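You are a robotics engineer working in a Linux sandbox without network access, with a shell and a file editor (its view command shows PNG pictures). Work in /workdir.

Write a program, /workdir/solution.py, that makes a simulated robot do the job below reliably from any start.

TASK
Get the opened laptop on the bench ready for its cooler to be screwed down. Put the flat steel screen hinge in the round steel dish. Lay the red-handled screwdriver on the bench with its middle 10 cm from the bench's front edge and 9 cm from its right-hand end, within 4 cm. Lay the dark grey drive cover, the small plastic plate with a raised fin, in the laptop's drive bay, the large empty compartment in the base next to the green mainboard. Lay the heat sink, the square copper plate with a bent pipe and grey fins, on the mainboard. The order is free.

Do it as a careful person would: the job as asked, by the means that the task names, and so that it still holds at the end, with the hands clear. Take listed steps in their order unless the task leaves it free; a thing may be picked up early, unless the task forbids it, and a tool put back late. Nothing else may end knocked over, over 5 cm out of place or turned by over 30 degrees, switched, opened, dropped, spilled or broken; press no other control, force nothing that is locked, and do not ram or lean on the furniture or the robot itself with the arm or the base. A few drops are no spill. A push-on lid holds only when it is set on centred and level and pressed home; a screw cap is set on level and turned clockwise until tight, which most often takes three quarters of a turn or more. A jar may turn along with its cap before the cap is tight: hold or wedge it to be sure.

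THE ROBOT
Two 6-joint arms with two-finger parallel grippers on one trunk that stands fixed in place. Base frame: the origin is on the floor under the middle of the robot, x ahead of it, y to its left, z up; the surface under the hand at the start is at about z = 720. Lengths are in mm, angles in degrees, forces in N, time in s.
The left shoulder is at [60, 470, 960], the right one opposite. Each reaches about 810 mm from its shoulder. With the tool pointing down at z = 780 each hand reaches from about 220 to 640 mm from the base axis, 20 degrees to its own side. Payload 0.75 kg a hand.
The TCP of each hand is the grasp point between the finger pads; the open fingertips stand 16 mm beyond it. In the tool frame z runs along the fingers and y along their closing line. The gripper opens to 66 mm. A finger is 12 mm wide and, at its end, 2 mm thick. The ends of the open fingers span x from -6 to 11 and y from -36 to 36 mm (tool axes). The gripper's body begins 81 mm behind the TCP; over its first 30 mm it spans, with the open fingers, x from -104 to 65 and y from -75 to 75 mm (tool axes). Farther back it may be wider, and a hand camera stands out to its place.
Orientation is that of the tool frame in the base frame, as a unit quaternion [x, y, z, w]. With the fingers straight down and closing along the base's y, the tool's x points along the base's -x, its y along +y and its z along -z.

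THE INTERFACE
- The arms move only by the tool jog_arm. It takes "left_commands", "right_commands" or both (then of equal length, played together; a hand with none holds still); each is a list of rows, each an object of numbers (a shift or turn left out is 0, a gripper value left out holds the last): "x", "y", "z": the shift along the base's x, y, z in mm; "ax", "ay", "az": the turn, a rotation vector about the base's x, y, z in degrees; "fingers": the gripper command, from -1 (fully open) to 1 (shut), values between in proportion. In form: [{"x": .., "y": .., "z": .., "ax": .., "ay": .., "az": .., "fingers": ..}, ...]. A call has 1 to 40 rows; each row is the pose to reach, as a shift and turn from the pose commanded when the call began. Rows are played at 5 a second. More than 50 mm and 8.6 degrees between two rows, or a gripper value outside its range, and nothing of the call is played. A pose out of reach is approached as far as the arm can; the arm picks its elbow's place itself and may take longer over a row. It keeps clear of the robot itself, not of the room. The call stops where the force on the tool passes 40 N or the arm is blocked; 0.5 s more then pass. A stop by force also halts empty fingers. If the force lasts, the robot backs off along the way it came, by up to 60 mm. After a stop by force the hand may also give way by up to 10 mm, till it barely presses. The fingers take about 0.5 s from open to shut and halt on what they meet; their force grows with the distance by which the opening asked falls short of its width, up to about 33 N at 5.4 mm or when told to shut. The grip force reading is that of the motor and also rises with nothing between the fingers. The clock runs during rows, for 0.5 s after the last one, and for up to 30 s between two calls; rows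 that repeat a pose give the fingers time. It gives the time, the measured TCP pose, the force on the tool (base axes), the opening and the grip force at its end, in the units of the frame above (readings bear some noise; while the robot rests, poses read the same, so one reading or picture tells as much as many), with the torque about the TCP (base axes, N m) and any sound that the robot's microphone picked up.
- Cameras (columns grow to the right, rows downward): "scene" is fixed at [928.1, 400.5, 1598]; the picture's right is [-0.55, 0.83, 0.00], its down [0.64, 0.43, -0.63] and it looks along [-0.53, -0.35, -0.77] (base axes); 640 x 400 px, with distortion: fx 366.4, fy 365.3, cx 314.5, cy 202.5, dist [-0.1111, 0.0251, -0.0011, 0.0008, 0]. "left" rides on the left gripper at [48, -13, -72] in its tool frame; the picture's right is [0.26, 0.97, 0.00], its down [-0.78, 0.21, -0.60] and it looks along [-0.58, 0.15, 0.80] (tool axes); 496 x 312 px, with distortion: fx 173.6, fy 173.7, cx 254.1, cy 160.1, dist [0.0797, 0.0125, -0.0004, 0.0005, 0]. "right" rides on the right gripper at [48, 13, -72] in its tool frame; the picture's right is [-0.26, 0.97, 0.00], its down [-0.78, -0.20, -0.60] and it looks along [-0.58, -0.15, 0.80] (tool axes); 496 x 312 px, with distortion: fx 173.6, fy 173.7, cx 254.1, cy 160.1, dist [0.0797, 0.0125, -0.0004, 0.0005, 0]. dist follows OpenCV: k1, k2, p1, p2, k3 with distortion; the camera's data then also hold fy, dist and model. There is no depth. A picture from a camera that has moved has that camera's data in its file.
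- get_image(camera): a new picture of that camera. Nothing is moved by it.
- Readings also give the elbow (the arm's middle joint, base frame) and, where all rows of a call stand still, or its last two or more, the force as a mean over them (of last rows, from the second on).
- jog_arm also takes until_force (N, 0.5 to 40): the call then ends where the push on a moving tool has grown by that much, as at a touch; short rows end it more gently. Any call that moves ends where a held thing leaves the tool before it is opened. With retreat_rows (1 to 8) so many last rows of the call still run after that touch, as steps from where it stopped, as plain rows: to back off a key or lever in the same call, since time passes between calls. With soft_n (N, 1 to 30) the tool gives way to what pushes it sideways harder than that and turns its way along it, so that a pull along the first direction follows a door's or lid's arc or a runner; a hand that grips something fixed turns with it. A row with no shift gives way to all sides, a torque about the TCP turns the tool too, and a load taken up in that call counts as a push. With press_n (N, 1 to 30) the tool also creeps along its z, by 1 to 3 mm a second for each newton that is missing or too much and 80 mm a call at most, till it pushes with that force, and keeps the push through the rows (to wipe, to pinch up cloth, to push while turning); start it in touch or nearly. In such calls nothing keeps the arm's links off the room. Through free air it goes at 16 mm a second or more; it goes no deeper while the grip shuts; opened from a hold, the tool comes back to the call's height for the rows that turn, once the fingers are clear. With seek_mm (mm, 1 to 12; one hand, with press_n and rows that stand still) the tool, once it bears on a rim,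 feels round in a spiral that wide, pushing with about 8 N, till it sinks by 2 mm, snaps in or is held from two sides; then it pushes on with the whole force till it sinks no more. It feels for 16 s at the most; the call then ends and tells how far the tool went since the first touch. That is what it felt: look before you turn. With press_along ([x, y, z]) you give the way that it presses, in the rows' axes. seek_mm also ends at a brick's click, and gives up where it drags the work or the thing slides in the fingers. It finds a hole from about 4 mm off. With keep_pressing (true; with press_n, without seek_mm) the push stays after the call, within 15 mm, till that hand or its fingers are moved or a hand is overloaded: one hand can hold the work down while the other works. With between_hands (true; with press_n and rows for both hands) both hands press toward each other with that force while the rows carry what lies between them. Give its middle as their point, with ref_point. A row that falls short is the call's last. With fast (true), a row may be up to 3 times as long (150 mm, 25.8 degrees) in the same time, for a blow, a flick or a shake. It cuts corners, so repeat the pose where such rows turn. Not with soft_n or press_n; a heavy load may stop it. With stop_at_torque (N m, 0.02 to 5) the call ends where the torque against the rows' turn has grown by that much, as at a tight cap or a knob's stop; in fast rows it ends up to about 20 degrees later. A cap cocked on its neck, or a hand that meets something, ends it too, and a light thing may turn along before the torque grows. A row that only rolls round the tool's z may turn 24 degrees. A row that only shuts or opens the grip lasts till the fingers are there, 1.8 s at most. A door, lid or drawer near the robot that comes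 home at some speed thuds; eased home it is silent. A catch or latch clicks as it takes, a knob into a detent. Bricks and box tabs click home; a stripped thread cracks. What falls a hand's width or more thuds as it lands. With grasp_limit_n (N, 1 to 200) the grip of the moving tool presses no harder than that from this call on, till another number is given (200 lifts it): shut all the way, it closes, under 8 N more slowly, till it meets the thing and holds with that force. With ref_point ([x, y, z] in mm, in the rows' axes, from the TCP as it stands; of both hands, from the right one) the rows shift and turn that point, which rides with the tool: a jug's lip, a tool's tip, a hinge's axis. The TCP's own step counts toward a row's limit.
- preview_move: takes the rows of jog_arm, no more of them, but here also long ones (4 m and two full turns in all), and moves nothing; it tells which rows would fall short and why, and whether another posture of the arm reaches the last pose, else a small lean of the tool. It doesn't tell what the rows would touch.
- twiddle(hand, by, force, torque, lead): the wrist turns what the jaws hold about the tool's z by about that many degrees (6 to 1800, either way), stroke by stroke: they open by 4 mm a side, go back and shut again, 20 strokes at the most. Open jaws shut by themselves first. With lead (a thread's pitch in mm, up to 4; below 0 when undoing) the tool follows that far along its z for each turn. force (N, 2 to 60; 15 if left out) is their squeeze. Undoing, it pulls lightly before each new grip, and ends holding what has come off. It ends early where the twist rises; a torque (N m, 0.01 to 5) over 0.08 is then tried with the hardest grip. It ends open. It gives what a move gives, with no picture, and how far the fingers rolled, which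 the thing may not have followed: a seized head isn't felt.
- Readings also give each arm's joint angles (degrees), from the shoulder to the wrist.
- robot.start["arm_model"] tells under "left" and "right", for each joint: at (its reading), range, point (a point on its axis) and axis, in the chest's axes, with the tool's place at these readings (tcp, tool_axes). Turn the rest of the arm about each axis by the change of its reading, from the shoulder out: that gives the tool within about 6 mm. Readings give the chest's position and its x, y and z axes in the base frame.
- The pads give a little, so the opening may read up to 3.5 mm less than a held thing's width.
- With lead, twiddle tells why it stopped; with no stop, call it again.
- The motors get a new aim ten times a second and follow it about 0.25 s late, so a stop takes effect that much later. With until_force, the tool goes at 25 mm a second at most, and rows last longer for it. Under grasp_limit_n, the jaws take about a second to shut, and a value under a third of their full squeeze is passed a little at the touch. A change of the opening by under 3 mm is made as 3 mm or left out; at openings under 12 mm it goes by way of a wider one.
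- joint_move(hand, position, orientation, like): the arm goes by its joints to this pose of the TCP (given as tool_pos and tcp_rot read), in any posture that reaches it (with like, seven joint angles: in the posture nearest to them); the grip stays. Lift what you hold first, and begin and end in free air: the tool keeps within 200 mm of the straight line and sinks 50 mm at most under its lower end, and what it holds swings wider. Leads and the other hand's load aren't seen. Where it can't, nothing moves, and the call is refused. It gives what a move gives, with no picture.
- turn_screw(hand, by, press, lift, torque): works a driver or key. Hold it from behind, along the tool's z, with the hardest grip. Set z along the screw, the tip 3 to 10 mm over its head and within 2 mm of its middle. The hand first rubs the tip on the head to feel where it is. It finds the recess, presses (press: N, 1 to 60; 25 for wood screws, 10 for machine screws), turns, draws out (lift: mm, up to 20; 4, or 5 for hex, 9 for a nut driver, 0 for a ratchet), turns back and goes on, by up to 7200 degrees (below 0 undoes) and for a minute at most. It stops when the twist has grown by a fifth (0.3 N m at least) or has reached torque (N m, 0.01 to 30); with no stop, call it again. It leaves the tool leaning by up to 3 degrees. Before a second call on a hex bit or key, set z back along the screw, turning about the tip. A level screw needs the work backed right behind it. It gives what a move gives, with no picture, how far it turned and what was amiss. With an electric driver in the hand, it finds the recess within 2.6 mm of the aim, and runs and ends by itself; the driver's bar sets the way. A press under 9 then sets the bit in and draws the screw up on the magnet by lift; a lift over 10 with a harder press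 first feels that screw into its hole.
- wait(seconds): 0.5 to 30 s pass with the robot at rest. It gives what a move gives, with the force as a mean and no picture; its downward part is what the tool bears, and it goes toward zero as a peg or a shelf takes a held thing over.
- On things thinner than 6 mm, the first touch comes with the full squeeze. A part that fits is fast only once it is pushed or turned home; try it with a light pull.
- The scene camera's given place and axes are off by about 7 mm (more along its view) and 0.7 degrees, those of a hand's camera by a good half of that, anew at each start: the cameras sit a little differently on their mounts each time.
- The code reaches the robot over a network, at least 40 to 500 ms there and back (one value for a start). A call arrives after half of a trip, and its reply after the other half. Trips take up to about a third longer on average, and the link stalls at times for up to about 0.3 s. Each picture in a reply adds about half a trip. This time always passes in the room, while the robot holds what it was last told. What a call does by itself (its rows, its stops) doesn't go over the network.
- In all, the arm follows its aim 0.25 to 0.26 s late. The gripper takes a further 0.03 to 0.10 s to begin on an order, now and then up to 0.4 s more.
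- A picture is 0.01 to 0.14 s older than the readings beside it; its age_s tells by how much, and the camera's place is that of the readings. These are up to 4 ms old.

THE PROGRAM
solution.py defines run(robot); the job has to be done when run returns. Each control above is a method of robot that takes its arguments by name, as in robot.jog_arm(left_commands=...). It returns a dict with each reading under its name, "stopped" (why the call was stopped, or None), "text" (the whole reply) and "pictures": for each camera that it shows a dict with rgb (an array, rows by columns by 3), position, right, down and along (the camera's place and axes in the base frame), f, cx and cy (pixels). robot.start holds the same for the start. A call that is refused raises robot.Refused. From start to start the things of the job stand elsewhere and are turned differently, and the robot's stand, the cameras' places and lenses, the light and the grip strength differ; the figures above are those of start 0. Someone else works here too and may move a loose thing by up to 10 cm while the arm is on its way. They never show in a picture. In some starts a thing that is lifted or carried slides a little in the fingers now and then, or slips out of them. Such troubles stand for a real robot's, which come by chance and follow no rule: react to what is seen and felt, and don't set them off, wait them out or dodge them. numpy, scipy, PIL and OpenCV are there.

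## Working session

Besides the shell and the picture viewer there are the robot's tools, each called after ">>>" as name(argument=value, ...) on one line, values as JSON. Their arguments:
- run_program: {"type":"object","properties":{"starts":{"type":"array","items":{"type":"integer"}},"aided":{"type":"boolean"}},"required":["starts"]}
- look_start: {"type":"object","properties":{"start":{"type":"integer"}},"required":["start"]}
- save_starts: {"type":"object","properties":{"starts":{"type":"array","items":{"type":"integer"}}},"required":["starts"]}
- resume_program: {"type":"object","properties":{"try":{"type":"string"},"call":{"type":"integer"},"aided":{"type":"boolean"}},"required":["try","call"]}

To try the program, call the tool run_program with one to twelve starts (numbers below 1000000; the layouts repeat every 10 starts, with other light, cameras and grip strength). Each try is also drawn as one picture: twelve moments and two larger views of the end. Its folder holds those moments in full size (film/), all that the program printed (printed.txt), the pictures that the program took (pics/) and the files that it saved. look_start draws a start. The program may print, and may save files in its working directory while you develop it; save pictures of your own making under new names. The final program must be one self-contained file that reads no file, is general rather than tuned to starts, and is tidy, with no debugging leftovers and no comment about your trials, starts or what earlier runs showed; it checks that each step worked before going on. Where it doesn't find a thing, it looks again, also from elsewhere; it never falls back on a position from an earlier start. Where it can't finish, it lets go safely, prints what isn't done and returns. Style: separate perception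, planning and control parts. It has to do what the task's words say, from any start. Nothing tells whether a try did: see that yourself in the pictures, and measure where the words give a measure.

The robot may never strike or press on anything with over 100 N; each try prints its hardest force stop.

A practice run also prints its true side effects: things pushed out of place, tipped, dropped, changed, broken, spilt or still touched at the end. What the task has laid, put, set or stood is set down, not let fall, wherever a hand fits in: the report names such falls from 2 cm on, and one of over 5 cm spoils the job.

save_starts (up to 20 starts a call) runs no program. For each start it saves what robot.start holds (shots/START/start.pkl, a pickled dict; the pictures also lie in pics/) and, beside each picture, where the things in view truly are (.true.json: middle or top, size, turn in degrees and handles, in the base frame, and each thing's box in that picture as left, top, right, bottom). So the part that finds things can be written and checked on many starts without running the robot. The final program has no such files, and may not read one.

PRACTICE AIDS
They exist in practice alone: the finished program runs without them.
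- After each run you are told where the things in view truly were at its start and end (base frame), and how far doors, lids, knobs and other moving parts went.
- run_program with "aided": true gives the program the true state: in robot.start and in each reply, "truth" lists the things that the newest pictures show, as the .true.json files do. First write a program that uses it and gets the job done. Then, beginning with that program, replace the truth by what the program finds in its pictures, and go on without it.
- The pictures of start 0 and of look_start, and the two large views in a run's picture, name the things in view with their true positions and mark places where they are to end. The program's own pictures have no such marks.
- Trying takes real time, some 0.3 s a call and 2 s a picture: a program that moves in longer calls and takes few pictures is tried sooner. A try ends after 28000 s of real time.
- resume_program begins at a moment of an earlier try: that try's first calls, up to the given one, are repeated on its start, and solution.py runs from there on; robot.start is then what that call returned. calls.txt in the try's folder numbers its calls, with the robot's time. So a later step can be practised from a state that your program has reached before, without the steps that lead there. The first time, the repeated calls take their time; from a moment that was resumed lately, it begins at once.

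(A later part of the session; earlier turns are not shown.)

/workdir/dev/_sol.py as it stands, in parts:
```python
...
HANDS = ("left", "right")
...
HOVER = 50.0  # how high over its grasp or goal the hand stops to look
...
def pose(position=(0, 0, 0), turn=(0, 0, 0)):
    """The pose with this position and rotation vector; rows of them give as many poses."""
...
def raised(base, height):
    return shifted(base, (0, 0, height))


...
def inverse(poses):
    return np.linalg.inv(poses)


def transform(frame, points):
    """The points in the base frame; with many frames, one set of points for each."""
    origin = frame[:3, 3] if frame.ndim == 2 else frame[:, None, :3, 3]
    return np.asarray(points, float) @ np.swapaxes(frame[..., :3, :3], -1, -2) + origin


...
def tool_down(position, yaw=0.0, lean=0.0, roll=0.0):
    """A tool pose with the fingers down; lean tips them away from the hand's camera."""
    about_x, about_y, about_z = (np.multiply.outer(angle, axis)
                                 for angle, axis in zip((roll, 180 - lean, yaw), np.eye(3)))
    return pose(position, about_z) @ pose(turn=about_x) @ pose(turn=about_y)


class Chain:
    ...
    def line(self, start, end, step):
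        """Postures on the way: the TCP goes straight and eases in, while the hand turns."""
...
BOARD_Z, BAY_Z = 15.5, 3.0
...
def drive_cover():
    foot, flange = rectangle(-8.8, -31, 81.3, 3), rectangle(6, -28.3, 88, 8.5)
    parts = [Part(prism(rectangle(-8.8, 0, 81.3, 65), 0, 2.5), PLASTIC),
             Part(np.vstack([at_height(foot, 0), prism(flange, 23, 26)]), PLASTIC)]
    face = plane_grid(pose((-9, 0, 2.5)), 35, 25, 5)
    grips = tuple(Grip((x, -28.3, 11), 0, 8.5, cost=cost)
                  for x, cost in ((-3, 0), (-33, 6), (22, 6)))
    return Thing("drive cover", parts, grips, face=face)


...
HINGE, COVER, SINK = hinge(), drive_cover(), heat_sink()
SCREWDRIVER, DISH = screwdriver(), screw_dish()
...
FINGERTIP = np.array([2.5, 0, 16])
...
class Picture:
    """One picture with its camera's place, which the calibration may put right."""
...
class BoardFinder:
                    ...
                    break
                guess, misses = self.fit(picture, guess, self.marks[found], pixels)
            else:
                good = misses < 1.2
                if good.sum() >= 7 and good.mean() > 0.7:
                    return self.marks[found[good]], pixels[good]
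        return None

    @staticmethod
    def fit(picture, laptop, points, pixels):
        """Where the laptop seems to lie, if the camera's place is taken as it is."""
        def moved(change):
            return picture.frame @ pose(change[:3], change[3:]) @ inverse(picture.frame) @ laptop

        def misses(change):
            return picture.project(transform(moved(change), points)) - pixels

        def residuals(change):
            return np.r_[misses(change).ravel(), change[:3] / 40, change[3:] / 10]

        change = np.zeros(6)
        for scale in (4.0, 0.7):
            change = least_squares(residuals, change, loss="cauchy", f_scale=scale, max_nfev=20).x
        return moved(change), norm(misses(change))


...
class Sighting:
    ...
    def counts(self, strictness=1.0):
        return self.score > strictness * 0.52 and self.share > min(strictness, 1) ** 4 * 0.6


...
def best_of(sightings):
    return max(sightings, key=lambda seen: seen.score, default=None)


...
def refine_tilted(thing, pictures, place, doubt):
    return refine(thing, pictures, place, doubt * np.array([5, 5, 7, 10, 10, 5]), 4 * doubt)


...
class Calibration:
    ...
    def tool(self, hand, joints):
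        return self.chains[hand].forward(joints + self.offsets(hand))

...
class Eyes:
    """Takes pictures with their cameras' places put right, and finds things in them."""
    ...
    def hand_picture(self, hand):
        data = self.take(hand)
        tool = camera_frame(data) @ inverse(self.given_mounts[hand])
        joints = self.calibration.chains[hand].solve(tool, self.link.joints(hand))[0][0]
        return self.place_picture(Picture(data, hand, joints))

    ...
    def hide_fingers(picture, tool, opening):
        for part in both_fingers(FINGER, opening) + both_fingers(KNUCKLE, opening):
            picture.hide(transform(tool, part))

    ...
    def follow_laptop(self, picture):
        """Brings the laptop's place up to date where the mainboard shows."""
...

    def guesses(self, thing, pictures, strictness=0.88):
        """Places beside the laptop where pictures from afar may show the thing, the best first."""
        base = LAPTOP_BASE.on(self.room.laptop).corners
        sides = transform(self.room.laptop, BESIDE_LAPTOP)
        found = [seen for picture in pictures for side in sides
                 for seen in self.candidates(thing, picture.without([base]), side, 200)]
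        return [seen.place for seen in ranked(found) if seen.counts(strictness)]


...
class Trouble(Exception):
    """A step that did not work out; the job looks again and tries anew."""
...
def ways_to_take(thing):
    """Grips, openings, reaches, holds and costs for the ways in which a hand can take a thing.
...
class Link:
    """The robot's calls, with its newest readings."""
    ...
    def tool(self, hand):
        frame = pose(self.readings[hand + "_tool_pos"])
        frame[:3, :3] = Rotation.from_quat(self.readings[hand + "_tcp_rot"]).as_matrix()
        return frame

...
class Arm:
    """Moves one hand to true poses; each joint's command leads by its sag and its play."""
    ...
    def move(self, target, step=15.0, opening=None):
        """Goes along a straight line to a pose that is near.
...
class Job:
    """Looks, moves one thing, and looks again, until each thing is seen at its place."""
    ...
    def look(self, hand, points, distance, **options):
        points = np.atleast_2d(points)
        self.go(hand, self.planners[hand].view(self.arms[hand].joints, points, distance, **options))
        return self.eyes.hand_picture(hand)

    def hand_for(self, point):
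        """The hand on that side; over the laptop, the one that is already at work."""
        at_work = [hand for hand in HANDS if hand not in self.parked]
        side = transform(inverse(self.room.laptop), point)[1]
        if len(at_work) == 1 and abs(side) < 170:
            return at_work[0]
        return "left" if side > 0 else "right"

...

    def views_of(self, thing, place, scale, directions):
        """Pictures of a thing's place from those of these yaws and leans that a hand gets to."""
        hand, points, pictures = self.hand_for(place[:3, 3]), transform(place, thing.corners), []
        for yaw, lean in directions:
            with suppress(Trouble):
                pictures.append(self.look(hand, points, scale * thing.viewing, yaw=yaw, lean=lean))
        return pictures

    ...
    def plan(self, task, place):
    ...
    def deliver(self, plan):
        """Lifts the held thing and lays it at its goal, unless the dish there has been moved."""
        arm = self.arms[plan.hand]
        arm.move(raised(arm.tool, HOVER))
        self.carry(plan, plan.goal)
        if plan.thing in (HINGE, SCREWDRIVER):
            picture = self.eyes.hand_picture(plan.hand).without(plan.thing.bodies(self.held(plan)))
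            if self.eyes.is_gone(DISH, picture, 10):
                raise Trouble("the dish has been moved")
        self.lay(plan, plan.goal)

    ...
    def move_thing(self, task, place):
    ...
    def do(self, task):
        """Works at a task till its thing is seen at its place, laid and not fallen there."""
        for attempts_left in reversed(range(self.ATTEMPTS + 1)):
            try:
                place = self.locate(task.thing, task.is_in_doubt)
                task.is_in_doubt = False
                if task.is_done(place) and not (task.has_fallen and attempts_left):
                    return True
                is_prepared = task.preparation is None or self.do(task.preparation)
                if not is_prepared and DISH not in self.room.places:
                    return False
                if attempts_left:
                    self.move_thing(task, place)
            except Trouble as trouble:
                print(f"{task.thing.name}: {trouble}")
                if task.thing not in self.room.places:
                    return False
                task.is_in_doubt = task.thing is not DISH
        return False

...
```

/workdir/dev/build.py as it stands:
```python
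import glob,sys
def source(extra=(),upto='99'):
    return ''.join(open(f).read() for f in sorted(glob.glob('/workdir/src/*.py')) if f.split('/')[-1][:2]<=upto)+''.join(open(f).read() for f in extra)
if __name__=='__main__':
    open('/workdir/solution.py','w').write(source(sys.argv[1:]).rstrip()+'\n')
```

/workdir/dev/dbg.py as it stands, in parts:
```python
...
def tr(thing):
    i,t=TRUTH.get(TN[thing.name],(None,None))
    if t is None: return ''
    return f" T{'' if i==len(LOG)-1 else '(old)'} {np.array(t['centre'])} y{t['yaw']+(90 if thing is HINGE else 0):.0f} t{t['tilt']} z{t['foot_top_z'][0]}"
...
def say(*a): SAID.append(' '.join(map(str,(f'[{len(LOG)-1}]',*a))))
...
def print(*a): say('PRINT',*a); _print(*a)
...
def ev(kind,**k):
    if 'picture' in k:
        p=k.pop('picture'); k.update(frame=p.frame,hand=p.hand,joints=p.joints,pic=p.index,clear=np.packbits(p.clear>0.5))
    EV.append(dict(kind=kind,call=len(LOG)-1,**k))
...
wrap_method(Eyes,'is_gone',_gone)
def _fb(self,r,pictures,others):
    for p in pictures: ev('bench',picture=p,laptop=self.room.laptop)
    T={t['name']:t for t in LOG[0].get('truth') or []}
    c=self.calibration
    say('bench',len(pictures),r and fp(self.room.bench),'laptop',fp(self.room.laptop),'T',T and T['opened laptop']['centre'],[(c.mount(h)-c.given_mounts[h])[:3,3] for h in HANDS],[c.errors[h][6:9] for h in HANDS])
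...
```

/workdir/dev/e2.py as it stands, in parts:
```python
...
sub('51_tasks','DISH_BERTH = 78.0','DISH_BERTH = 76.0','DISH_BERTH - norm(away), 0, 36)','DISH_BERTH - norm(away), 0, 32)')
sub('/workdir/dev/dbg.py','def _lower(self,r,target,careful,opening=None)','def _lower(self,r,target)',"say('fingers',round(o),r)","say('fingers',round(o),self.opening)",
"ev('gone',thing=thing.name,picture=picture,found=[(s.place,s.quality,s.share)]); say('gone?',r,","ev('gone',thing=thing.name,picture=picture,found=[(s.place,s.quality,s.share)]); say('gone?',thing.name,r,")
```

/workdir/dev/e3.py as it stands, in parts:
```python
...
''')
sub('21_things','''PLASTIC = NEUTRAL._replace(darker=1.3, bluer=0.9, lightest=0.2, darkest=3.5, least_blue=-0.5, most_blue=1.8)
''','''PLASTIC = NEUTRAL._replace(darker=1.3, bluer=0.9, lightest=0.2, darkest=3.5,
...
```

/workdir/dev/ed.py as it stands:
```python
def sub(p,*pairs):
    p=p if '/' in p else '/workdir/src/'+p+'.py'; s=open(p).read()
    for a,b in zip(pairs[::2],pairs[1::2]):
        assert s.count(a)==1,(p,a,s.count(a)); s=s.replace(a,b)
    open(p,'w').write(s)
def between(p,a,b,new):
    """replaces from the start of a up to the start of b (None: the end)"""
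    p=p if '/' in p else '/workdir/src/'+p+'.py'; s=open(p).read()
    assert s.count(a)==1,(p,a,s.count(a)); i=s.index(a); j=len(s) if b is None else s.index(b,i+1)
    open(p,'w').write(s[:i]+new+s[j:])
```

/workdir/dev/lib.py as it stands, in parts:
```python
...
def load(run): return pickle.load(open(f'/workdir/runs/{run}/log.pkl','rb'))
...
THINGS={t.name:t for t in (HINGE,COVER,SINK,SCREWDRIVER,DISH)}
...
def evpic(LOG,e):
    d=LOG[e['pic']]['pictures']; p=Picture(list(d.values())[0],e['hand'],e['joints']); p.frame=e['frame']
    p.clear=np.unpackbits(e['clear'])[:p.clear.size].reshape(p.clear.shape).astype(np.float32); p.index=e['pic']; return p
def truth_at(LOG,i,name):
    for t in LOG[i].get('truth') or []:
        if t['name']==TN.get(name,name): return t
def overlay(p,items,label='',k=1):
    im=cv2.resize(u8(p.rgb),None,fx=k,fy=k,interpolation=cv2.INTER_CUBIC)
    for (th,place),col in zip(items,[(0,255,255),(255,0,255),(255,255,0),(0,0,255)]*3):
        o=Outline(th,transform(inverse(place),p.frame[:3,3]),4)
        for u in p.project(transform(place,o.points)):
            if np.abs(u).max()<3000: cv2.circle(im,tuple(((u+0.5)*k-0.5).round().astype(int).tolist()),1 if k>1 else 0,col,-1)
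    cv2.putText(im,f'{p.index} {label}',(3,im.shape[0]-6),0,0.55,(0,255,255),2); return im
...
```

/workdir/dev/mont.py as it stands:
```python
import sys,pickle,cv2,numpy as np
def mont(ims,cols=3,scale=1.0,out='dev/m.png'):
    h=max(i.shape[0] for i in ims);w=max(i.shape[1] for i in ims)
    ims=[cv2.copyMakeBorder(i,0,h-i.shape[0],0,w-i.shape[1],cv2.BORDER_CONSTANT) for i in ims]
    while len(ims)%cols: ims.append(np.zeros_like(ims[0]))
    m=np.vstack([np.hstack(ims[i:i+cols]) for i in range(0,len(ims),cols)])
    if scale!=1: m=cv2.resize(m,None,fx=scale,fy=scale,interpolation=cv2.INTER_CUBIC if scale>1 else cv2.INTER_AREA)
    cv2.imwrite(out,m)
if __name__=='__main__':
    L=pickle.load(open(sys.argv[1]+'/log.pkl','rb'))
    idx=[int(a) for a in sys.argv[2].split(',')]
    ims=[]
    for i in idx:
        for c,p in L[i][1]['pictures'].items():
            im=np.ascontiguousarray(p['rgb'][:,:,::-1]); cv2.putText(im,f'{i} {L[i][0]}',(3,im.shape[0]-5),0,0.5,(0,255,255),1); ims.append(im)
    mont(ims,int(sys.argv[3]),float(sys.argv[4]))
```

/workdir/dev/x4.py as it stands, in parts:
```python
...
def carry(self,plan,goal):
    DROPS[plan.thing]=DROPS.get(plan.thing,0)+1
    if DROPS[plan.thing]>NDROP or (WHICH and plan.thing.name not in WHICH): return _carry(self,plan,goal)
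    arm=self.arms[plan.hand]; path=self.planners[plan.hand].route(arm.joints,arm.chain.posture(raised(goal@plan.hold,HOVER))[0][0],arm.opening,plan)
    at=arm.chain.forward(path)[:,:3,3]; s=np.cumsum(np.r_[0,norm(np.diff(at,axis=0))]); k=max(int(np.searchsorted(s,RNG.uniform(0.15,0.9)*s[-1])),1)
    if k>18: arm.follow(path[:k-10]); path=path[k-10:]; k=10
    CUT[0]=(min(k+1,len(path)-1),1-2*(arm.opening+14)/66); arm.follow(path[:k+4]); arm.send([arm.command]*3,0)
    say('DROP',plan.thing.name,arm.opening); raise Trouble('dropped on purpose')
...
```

```bash
cd /workdir/dev; cat > e.py <<'EOF'
from ed import *
sub('21_things','((-3, 0), (-33, 6), (22, 6))','((-3, 0), (-33, 20), (22, 20))')
sub('35_eyes','    def guesses(','''    @staticmethod
    def has_tipped(thing, picture, tool, hold):
        """Tells whether a held thing shows clearly better turned about the fingers' closing line."""
        def sighting(angle):
            place = tool @ pose(turn=(0, angle, 0)) @ inverse(hold)
            return refine_tilted(thing, [picture], place, 0.6)

        level = sighting(0)
        if level.counts(1.1):
            return False
        return best_of(map(sighting, (-60, -45, -30, 30, 45, 60))).score > level.score + 0.15

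    def guesses(''')
sub('70_job','''        arm.move(raised(arm.tool, HOVER))
        self.carry(plan, plan.goal)
''','''        arm.move(raised(arm.tool, HOVER))
        if self.eyes.has_tipped(plan.thing, self.eyes.hand_picture(plan.hand), arm.tool, plan.hold):
            raise Trouble(f"the {plan.thing.name} has tipped between the fingers")
        self.carry(plan, plan.goal)
''','''                if attempts_left:
                    self.move_thing(task, place)
''','''                if 0 < attempts_left < self.ATTEMPTS:
                    self.check_laptop()
                if attempts_left:
                    self.move_thing(task, place)
''','''    def views_of(''','''    def check_laptop(self):
        """Looks whether the laptop is still where it was."""
        middle = transform(self.room.laptop, (*self.BOARD_VIEWS[0][0], BOARD_Z))
        self.eyes.follow_laptop(self.look(self.hand_for(middle), middle, 250, yaw=0, lean=0))

    def views_of(''')
sub('/workdir/dev/dbg.py','def _fb(','''_tipped=Eyes.has_tipped
def _ht(thing,picture,tool,hold):
    t0=time.process_time(); r=_tipped(thing,picture,tool,hold); t1=time.process_time()
    ev('tipped',thing=thing.name,picture=picture,tool=tool,hold=hold,found=[(tool@inverse(hold),0,0)]); say('tipped?',thing.name,r,f'{t1-t0:.1f}s',tr(thing)); return r
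Eyes.has_tipped=staticmethod(_ht)
def _fb(''')
EOF
python3 e.py; cat x4.py; cat > x6.py <<'EOF'

# ---- dev only: the first grip of each thing is off-centre and weak, so that it pivots
_SEEN=set()
_mv=Job.move_thing
def _move_thing(self,task,place):
    th=task.thing
    if th in _SEEN or th in (DISH,HINGE): return _mv(self,task,place)
    _SEEN.add(th); G=th.grips
    th.grips={COVER:(replace(G[2],point=(27,-28.3,11)),),SCREWDRIVER:(G[1],G[3]),SINK:(G[0],)}[th] if th is COVER or th is SINK else (G[1],)
    ways_to_take.cache_clear()
    call=Link.call
    def weak(s,name,**k):
        if name=='jog_arm': k['grasp_limit_n']={COVER:2.5,SCREWDRIVER:2.5,SINK:4}[th]
        return call(s,name,**k)
    take=Job.take
    def wtake(s,plan,*a,**k):
        sf=Arm.set_fingers
        def wsf(arm,o):
            Link.call=weak
            try: sf(arm,o); sf(arm,o)
            finally: Link.call=call
        Arm.set_fingers=wsf
        try: take(s,plan,*a,**k)
        finally: Arm.set_fingers=sf
    Job.take=wtake
    try: return _mv(self,task,place)
    finally:
        Job.take=take; th.grips=G; ways_to_take.cache_clear()
        for h in HANDS: self.link.call('jog_arm',**{h+'_commands':[{'x':0}]},grasp_limit_n=200)
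EOF
sed -i 's/th.grips={COVER.*/th.grips=(replace(G[2],point=(27,-28.3,11)),) if th is COVER else (G[1],) if th is SCREWDRIVER else G/' x6.py; python3 build.py dbg.py x6.py; awk 'length>100' ../src/*.py
```

```text
# drop test: the first carry of each thing is let fall somewhere on its way
DROPS={}; RNG=np.random.default_rng(); CUT=[None]; NDROP=1; WHICH=None
_carry=Job.carry; _send=Arm.send; _call=Link.call
def carry(self,plan,goal):
    DROPS[plan.thing]=DROPS.get(plan.thing,0)+1
    if DROPS[plan.thing]>NDROP or (WHICH and plan.thing.name not in WHICH): return _carry(self,plan,goal)
    arm=self.arms[plan.hand]; path=self.planners[plan.hand].route(arm.joints,arm.chain.posture(raised(goal@plan.hold,HOVER))[0][0],arm.opening,plan)
    at=arm.chain.forward(path)[:,:3,3]; s=np.cumsum(np.r_[0,norm(np.diff(at,axis=0))]); k=max(int(np.searchsorted(s,RNG.uniform(0.15,0.9)*s[-1])),1)
    if k>18: arm.follow(path[:k-10]); path=path[k-10:]; k=10
    CUT[0]=(min(k+1,len(path)-1),1-2*(arm.opening+14)/66); arm.follow(path[:k+4]); arm.send([arm.command]*3,0)
    say('DROP',plan.thing.name,arm.opening); raise Trouble('dropped on purpose')
def call(self,name,**k):
    if CUT[0] and name=='jog_arm':
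        for r in list(k.values())[0][CUT[0][0]:]: r['fingers']=CUT[0][1]
        CUT[0]=None
    return _call(self,name,**k)
Job.carry=carry; Link.call=call; Job.ATTEMPTS=4; Job.ROUNDS=1
        """Tells whether a held thing shows clearly better turned about the fingers' closing line."""
```

>>> run_program(starts=[176,178,184], aided=true)

```text
start 176: the program ran to its end; ended at 424 s after 186 calls; force stops 0; side effects: none; picture: runs/037_start176/film.png
truly, at the start (base frame, mm): steel screen hinge middle [415.0, -5.0, 739.0], turned -90.0 degrees; screw dish middle [379.0, -138.0, 741.0], turned 1.0 degrees; red screwdriver middle [625.0, -137.0, 729.0], turned -131.0 degrees; repair bench top [688.0, 434.0, 720.0], turned -90.0 degrees; grey drive cover middle [595.0, 478.0, 733.0], turned 112.0 degrees; laptop drive bay top [483.0, 218.0, 723.0], turned -90.0 degrees; copper heat sink middle [389.0, 477.0, 725.0], turned -77.0 degrees; green mainboard middle [474.0, 68.0, 734.0], turned -90.0 degrees; opened laptop middle [501.0, 120.0, 731.0], turned -90.0 degrees; silver fan rotor middle [582.0, 63.0, 743.0], turned to 0.0 degrees (shut 0.0, open 360.0); silver blower fan middle [588.0, 63.0, 742.0], turned -76.0 degrees; laptop screen lid middle [691.0, 120.0, 835.0], turned to 124.0 degrees (shut 0.0, open 124.0)
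truly, at the end (base frame, mm): steel screen hinge middle [383.0, -138.0, 737.0], turned -120.0 degrees; screw dish middle [379.0, -138.0, 741.0], turned 1.0 degrees; red screwdriver middle [420.0, -294.0, 728.0], turned -88.0 degrees; grey drive cover middle [477.0, 223.0, 735.0], turned 90.0 degrees; laptop drive bay top [483.0, 218.0, 723.0], turned -90.0 degrees; copper heat sink middle [477.0, 54.0, 742.0], turned 47.0 degrees; green mainboard middle [474.0, 68.0, 734.0], turned -90.0 degrees
truly, parts that move: silver fan rotor turns from 0 (shut) to 360 (open) degrees: 0 at the start, 0 to 0 on the way, 0 at the end; laptop screen lid turns from 0 (shut) to 124 (open) degrees: 124 at the start, 124 to 124 on the way, 124 at the end; mainboard start button slides from 0 (shut) to 1 (open) mm: -0 at the start, -0 to -0 on the way, -0 at the end; grey fan rotor turns from 0 (shut) to 360 (open) degrees: 0 at the start, 0 to 0 on the way, 0 at the end
heat sink: the heat sink has been moved
All four things are at their places.
calls 187 pics 63 cpu 127

start 178: the program ran to its end; ended at 326 s after 162 calls; force stops 0; side effects: none; picture: runs/037_start178/film.png
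truly, at the start (base frame, mm): steel screen hinge middle [365.0, -5.0, 739.0], turned -90.0 degrees; screw dish middle [377.0, -192.0, 741.0], turned -93.0 degrees; red screwdriver middle [538.0, -124.0, 729.0], turned -38.0 degrees; repair bench top [638.0, 433.0, 720.0], turned -90.0 degrees; grey drive cover middle [469.0, 505.0, 733.0], turned -148.0 degrees; laptop drive bay top [433.0, 218.0, 723.0], turned -90.0 degrees; copper heat sink middle [416.0, 371.0, 725.0], turned -90.0 degrees; green mainboard middle [424.0, 68.0, 734.0], turned -90.0 degrees; opened laptop middle [451.0, 120.0, 731.0], turned -90.0 degrees; laptop screen lid middle [641.0, 119.0, 835.0], turned to 124.0 degrees (shut 0.0, open 124.0); silver fan rotor middle [532.0, 63.0, 743.0], turned to 0.0 degrees (shut 0.0, open 360.0); silver blower fan middle [538.0, 63.0, 742.0], turned -76.0 degrees; white antenna wire middle [694.0, 304.0, 721.0]
truly, at the end (base frame, mm): steel screen hinge middle [377.0, -193.0, 737.0], turned -120.0 degrees; screw dish middle [377.0, -192.0, 741.0], turned -93.0 degrees; red screwdriver middle [375.0, -297.0, 728.0], turned -13.0 degrees; repair bench top [638.0, 433.0, 720.0], turned -90.0 degrees; grey drive cover middle [441.0, 213.0, 735.0], turned -90.0 degrees; laptop drive bay top [433.0, 218.0, 723.0], turned -90.0 degrees; copper heat sink middle [428.0, 55.0, 742.0], turned 48.0 degrees; green mainboard middle [424.0, 68.0, 734.0], turned -90.0 degrees
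truly, parts that move: laptop screen lid turns from 0 (shut) to 124 (open) degrees: 124 at the start, 124 to 124.1 on the way, 124.1 at the end; silver fan rotor turns from 0 (shut) to 360 (open) degrees: 0 at the start, 0 to 0 on the way, 0 at the end; mainboard start button slides from 0 (shut) to 1 (open) mm: -0 at the start, -0 to -0 on the way, -0 at the end
All four things are at their places.
calls 163 pics 55 cpu 117

start 184: the program ran to its end; ended at 493 s after 234 calls; force stops 0; side effects: none; picture: runs/037_start184/film.png
truly, at the start (base frame, mm): steel screen hinge middle [365.0, -55.0, 739.0], turned -90.0 degrees; screw dish middle [381.0, -199.0, 741.0], turned -94.0 degrees; red screwdriver middle [577.0, -259.0, 729.0], turned 95.0 degrees; repair bench top [638.0, 384.0, 720.0], turned -90.0 degrees; grey drive cover middle [559.0, 309.0, 733.0], turned -88.0 degrees; laptop drive bay top [433.0, 168.0, 723.0], turned -90.0 degrees; copper heat sink middle [383.0, 446.0, 725.0], turned 2.0 degrees; green mainboard middle [424.0, 18.0, 734.0], turned -90.0 degrees; opened laptop middle [451.0, 70.0, 731.0], turned -90.0 degrees; laptop screen lid middle [641.0, 70.0, 835.0], turned to 124.0 degrees (shut 0.0, open 124.0); silver fan rotor middle [532.0, 13.0, 743.0], turned to 0.0 degrees (shut 0.0, open 360.0); silver blower fan middle [538.0, 13.0, 742.0], turned -76.0 degrees
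truly, at the end (base frame, mm): steel screen hinge middle [379.0, -199.0, 737.0], turned -120.0 degrees; screw dish middle [381.0, -199.0, 741.0], turned -94.0 degrees; red screwdriver middle [375.0, -343.0, 728.0], turned 41.0 degrees; repair bench top [638.0, 384.0, 720.0], turned -90.0 degrees; grey drive cover middle [440.0, 163.0, 735.0], turned -91.0 degrees; laptop drive bay top [433.0, 168.0, 723.0], turned -90.0 degrees; copper heat sink middle [425.0, 6.0, 742.0], turned 47.0 degrees; green mainboard middle [424.0, 18.0, 734.0], turned -90.0 degrees
truly, parts that move: laptop screen lid turns from 0 (shut) to 124 (open) degrees: 124 at the start, 124 to 124 on the way, 124 at the end; silver fan rotor turns from 0 (shut) to 360 (open) degrees: 0 at the start, 0 to 0 on the way, 0 at the end; mainboard start button slides from 0 (shut) to 1 (open) mm: -0 at the start, -0 to -0 on the way, -0 at the end; grey fan rotor turns from 0 (shut) to 360 (open) degrees: 0 at the start, 0 to 0 on the way, 0 at the end
screwdriver: the right hand stopped in row 5 (right hand): the held thing left the tool; the commanded pose is now the measured one
screwdriver: the right hand stopped in row 5 (right hand): the held thing left the tool; the commanded pose is now the measured one
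All four things are at their places.
calls 235 pics 75 cpu 138
```

```bash
cd /workdir/dev; grep -h "tipped?" ../runs/037*/dbg.txt | cut -c1-120; cat > t110.py <<'EOF'
# after-lift pictures: scores of the pivot angles
from lib import *
ims=[]
def scores(th,p,tool,hold):
    out=[]
    for a in (0,-60,-45,-30,-15,15,30,45,60):
        s=refine_tilted(th,[p],tool@pose(turn=(0,a,0))@inverse(hold),0.6); out.append(s)
    return out
for f in sorted(sum((glob.glob(f'/workdir/runs/{a}*/log.pkl') for a in sys.argv[1:]),[])):
    LOG,EV=pickle.load(open(f,'rb'))
    for e in EV:
        if e['kind']!='tipped': continue
        th=THINGS[e['thing']]; p=evpic(LOG,e); S=scores(th,p,e['tool'],e['hold']); t=truth_at(LOG,e['pic'],th.name)
        print(f.split('/')[3],e['pic'],f'{th.name[:6]:6}',f'q{S[0].quality:.2f} s{S[0].share:.2f} |',' '.join(f'{s.score:.2f}' for s in S),'T',t and (t['tilt'],t['foot_top_z']),flush=True)
        ims.append(overlay(p,[(th,e['tool']@inverse(e['hold'])),(th,best_of(S).place)],f.split('/')[3][-3:],0.8))
mont(ims[:20],4,1,'m.png')
EOF
python3 t110.py 037
```

```text
[61] tipped? screwdriver False 0.1s  T [ 621. -135.  772.] y-131 t9 z760.0
[90] tipped? hinge False 0.1s  T [414.  -4. 783.] y-1 t2 z778.0
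[140] tipped? heat sink False 0.8s  T [411. 420. 772.] y-80 t0 z765.0
[162] tipped? drive cover False 0.1s  T [593. 477. 776.] y112 t2 z762.0
[63] tipped? screwdriver False 0.7s  T [ 540. -121.  774.] y-39 t34 z761.0
[91] tipped? hinge False 0.1s  T [363. -10. 784.] y0 t1 z780.0
[116] tipped? heat sink False 0.9s  T [416. 371. 770.] y-90 t5 z758.0
[139] tipped? drive cover False 0.6s  T [469. 506. 783.] y-148 t2 z769.0
[131] tipped? screwdriver False 0.1s  T [ 599. -245.  774.] y110 t30 z761.0
[160] tipped? hinge False 0.1s  T [363. -57. 783.] y1 t1 z779.0
[187] tipped? heat sink False 0.8s  T [381. 448. 773.] y2 t0 z767.0
[211] tipped? drive cover False 0.1s  T [558. 309. 783.] y-89 t3 z768.0
037_start176 61 screwd q0.73 s0.73 | 0.61 0.29 0.23 0.29 0.60 0.59 0.49 0.50 0.53 T (9, [760.0, 784.0])
037_start176 90 hinge  q0.86 s0.71 | 0.70 0.32 0.27 0.60 0.67 0.70 0.66 0.56 0.39 T (2, [778.0, 788.0])
037_start176 140 heat s q0.86 s0.40 | 0.52 0.31 0.41 0.43 0.52 0.52 0.38 0.30 0.27 T (0, [765.0, 778.0])
037_start176 162 drive  q0.89 s0.60 | 0.66 0.30 0.26 0.44 0.65 0.65 0.27 0.27 0.24 T (2, [762.0, 790.0])
037_start178 63 screwd q0.76 s0.53 | 0.54 0.44 0.40 0.48 0.52 0.55 0.38 0.27 0.33 T (34, [761.0, 788.0])
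037_start178 91 hinge  q0.94 s0.60 | 0.69 0.22 0.19 0.50 0.70 0.69 0.43 0.34 0.35 T (1, [780.0, 787.0])
037_start178 116 heat s q0.78 s0.35 | 0.47 0.38 0.42 0.42 0.46 0.44 0.44 0.41 0.30 T (5, [758.0, 781.0])
037_start178 139 drive  q0.97 s0.50 | 0.63 0.31 0.35 0.27 0.63 0.58 0.37 0.26 0.27 T (2, [769.0, 797.0])
037_start184 131 screwd q0.73 s0.77 | 0.63 0.35 0.44 0.54 0.58 0.57 0.49 0.45 0.50 T (30, [761.0, 788.0])
037_start184 160 hinge  q0.96 s0.65 | 0.72 0.19 0.10 0.47 0.72 0.72 0.50 0.30 0.38 T (1, [779.0, 787.0])
037_start184 187 heat s q0.92 s0.45 | 0.58 0.23 0.38 0.41 0.55 0.57 0.49 0.26 0.23 T (0, [767.0, 780.0])
037_start184 211 drive  q0.90 s0.64 | 0.68 0.36 0.38 0.50 0.68 0.58 0.33 0.26 0.21 T (3, [768.0, 798.0])
```

View /workdir/dev/m.png

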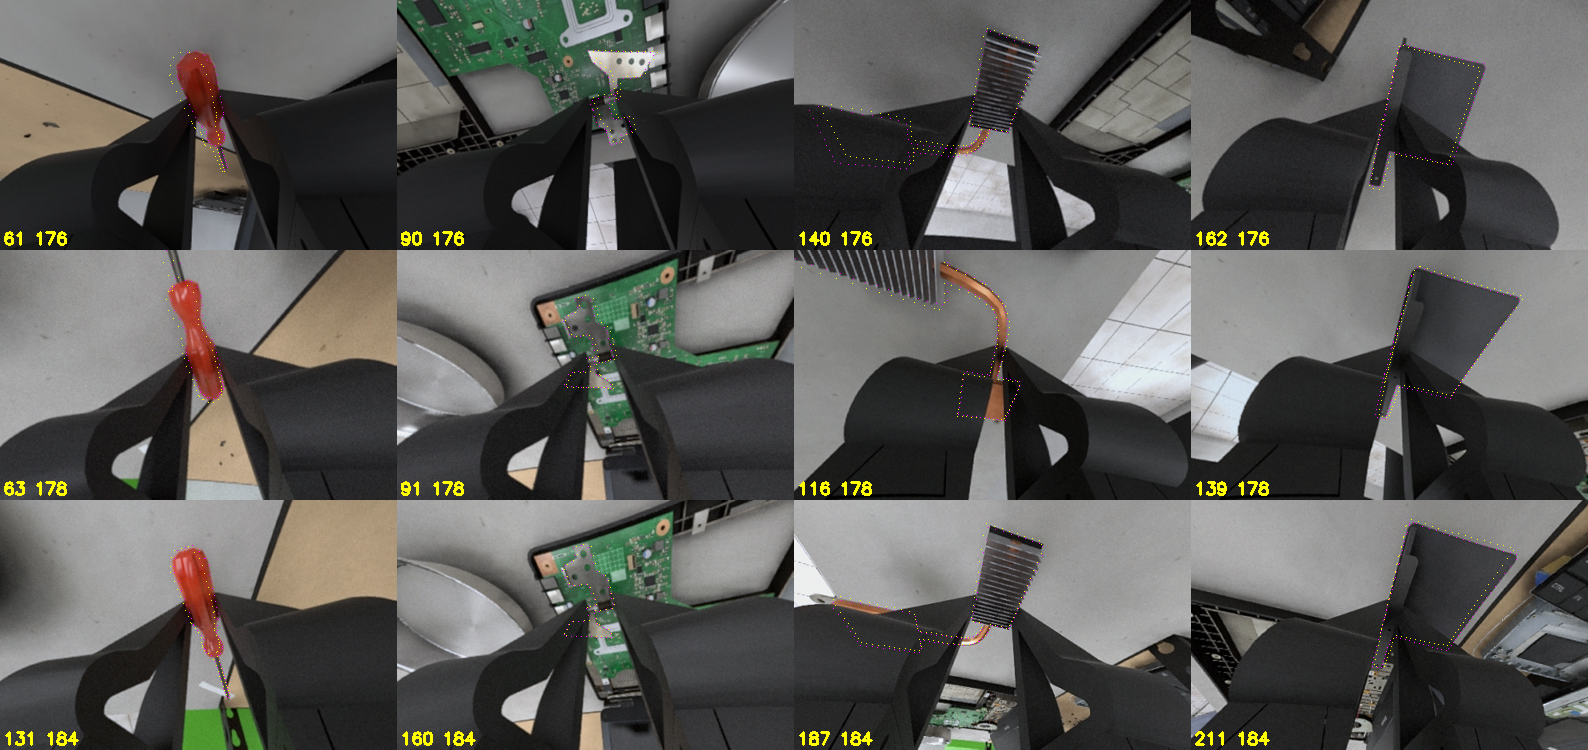

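```bash
cd /workdir/dev; cat > t111.py <<'EOF'
from lib import *
def test(th,p,tool,hold):
    place=tool@inverse(hold); s=refine_tilted(th,[p],place,0.6)
    drop=transform(place,th.corners)[:,2].min()-transform(s.place,th.corners)[:,2].min()
    return f'q{s.quality:.2f} s{s.share:.2f} d{drop:3.0f}'
st=pickle.load(open('/workdir/shots/6/start.pkl','rb'))
for r in ('036','035'):
    f=glob.glob(f'/workdir/runs/{r}_start1006/pics/*_left.png')[0]; d=json.load(open(f[:-3]+'json')); d['rgb']=cv2.imread(f)[...,::-1]
    tool=pose({'036':[611.1, 515.7, 751.4],'035':[609.0, 515.9, 794.8]}[r]); tool[:3,:3]=Rotation.from_quat({'036':[0.838, -0.538, 0.095, 0.016],'035':[0.837, -0.539, 0.09, 0.02]}[r]).as_matrix()
    p=Picture(d); Eyes.hide_fingers(p,tool,5.5); p.index=0
    if r=='036':
        c=[refine_tilted(COVER,[p],tool@inverse(tool_down((22,-28.3,12),y,l)@pose(-FINGERTIP)),1) for y in (0,180) for l in (-16,-8,0,8,16)]
        b=best_of(c); hold=inverse(b.place)@tool
    print(r,test(COVER,p,tool,hold),Eyes.has_tipped(COVER,p,tool,hold))
for f in sorted(sum((glob.glob(f'/workdir/runs/{a}*/log.pkl') for a in sys.argv[1:]),[])):
    LOG,EV=pickle.load(open(f,'rb'))
    for e in EV:
        if e['kind']!='tipped': continue
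        th=THINGS[e['thing']]; p=evpic(LOG,e); out=[]
        # the thing is level in truth: a hold that is noted wrongly stands for a pivot
        for a in (0,-40,-25,25,40):
            hold=e['hold']@pose((0,0,8))@pose(turn=(0,a,0))@pose((0,0,-8)); out.append(test(th,p,e['tool'],hold)+('T' if Eyes.has_tipped(th,p,e['tool'],hold) else '-'))
        print(f.split('/')[3][-3:],f'{th.name[:6]:6}',' | '.join(out),flush=True)
EOF
python3 t111.py 037
```

```text
036 q0.85 s0.39 d  5 False
035 q0.01 s0.39 d  1 True
176 screwd q0.73 s0.73 d  0- | q0.61 s0.71 d  1- | q0.58 s0.68 d -3- | q0.42 s0.79 d 12T | q0.34 s0.58 d 13T
176 hinge  q0.86 s0.71 d -2- | q0.76 s0.73 d -7- | q0.79 s0.72 d -5- | q0.69 s0.72 d-10- | q0.44 s0.71 d  2T
176 heat s q0.86 s0.40 d  1- | q0.51 s0.37 d-30T | q0.84 s0.38 d-30- | q0.82 s0.39 d-13- | q0.58 s0.40 d  4-
176 drive  q0.89 s0.60 d -2- | q0.43 s0.59 d 10T | q0.68 s0.61 d -1- | q0.63 s0.63 d-17- | q0.47 s0.59 d-14T
178 screwd q0.76 s0.53 d  2- | q0.38 s0.61 d 10T | q0.47 s0.52 d-10- | q0.62 s0.55 d-15- | q0.47 s0.63 d  9T
178 hinge  q0.94 s0.60 d  1- | q0.44 s0.63 d -9T | q0.94 s0.64 d -9- | q0.69 s0.64 d -5- | q0.59 s0.62 d -6T
178 heat s q0.78 s0.35 d 14- | q0.66 s0.33 d -3- | q0.70 s0.32 d -2- | q0.66 s0.36 d  2- | q0.60 s0.39 d -2-
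178 drive  q0.97 s0.50 d  2- | q0.44 s0.58 d  5T | q0.68 s0.52 d  4- | q0.90 s0.54 d-11- | q0.37 s0.50 d -4T
184 screwd q0.73 s0.77 d -3- | q0.53 s0.78 d-22T | q0.55 s0.78 d -4- | q0.63 s0.82 d -0- | q0.50 s0.67 d  2T
184 hinge  q0.96 s0.65 d -0- | q0.58 s0.65 d -7T | q0.95 s0.65 d-10- | q0.71 s0.67 d -1- | q0.50 s0.63 d -6T
184 heat s q0.92 s0.45 d  1- | q0.66 s0.47 d-30- | q0.83 s0.42 d-22- | q0.84 s0.47 d-14- | q0.42 s0.42 d  2T
184 drive  q0.90 s0.64 d  0- | q0.43 s0.71 d  8T | q0.72 s0.60 d -6- | q0.69 s0.63 d -9- | q0.61 s0.67 d -3T
```

```bash
cd /workdir/dev; cat > e.py <<'EOF'
from ed import *
between('35_eyes','    def has_tipped(','    def guesses(','''    def has_tipped(thing, picture, tool, hold):
        """Tells whether a held thing's outline fits better when turned between the pads."""
        turns = pose(turn=np.outer((0, -60, -45, -30, 30, 45, 60), (0, 1, 0)))
        level, *tipped = (refine_tilted(thing, [picture], place, 0.6)
                          for place in tool @ turns @ inverse(hold))
        return best_of(tipped).score > level.score + 0.08

''')
EOF
python3 e.py; python3 t111.py 037 | sed 's/q0\.[0-9]* s0\.[0-9]* d *-\?[0-9]*//g'; python3 build.py dbg.py; awk 'length>100' ../src/*.py
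```

```text
036  False
035  True
176 screwd - | T | T | T | T
176 hinge  - | - | - | T | T
176 heat s - | T | - | - | T
176 drive  - | T | T | T | T
178 screwd - | T | T | T | T
178 hinge  - | T | - | T | T
178 heat s - | - | - | - | -
178 drive  - | T | T | - | T
184 screwd - | T | T | - | T
184 hinge  - | T | - | T | T
184 heat s - | T | - | - | T
184 drive  - | T | T | T | T
```

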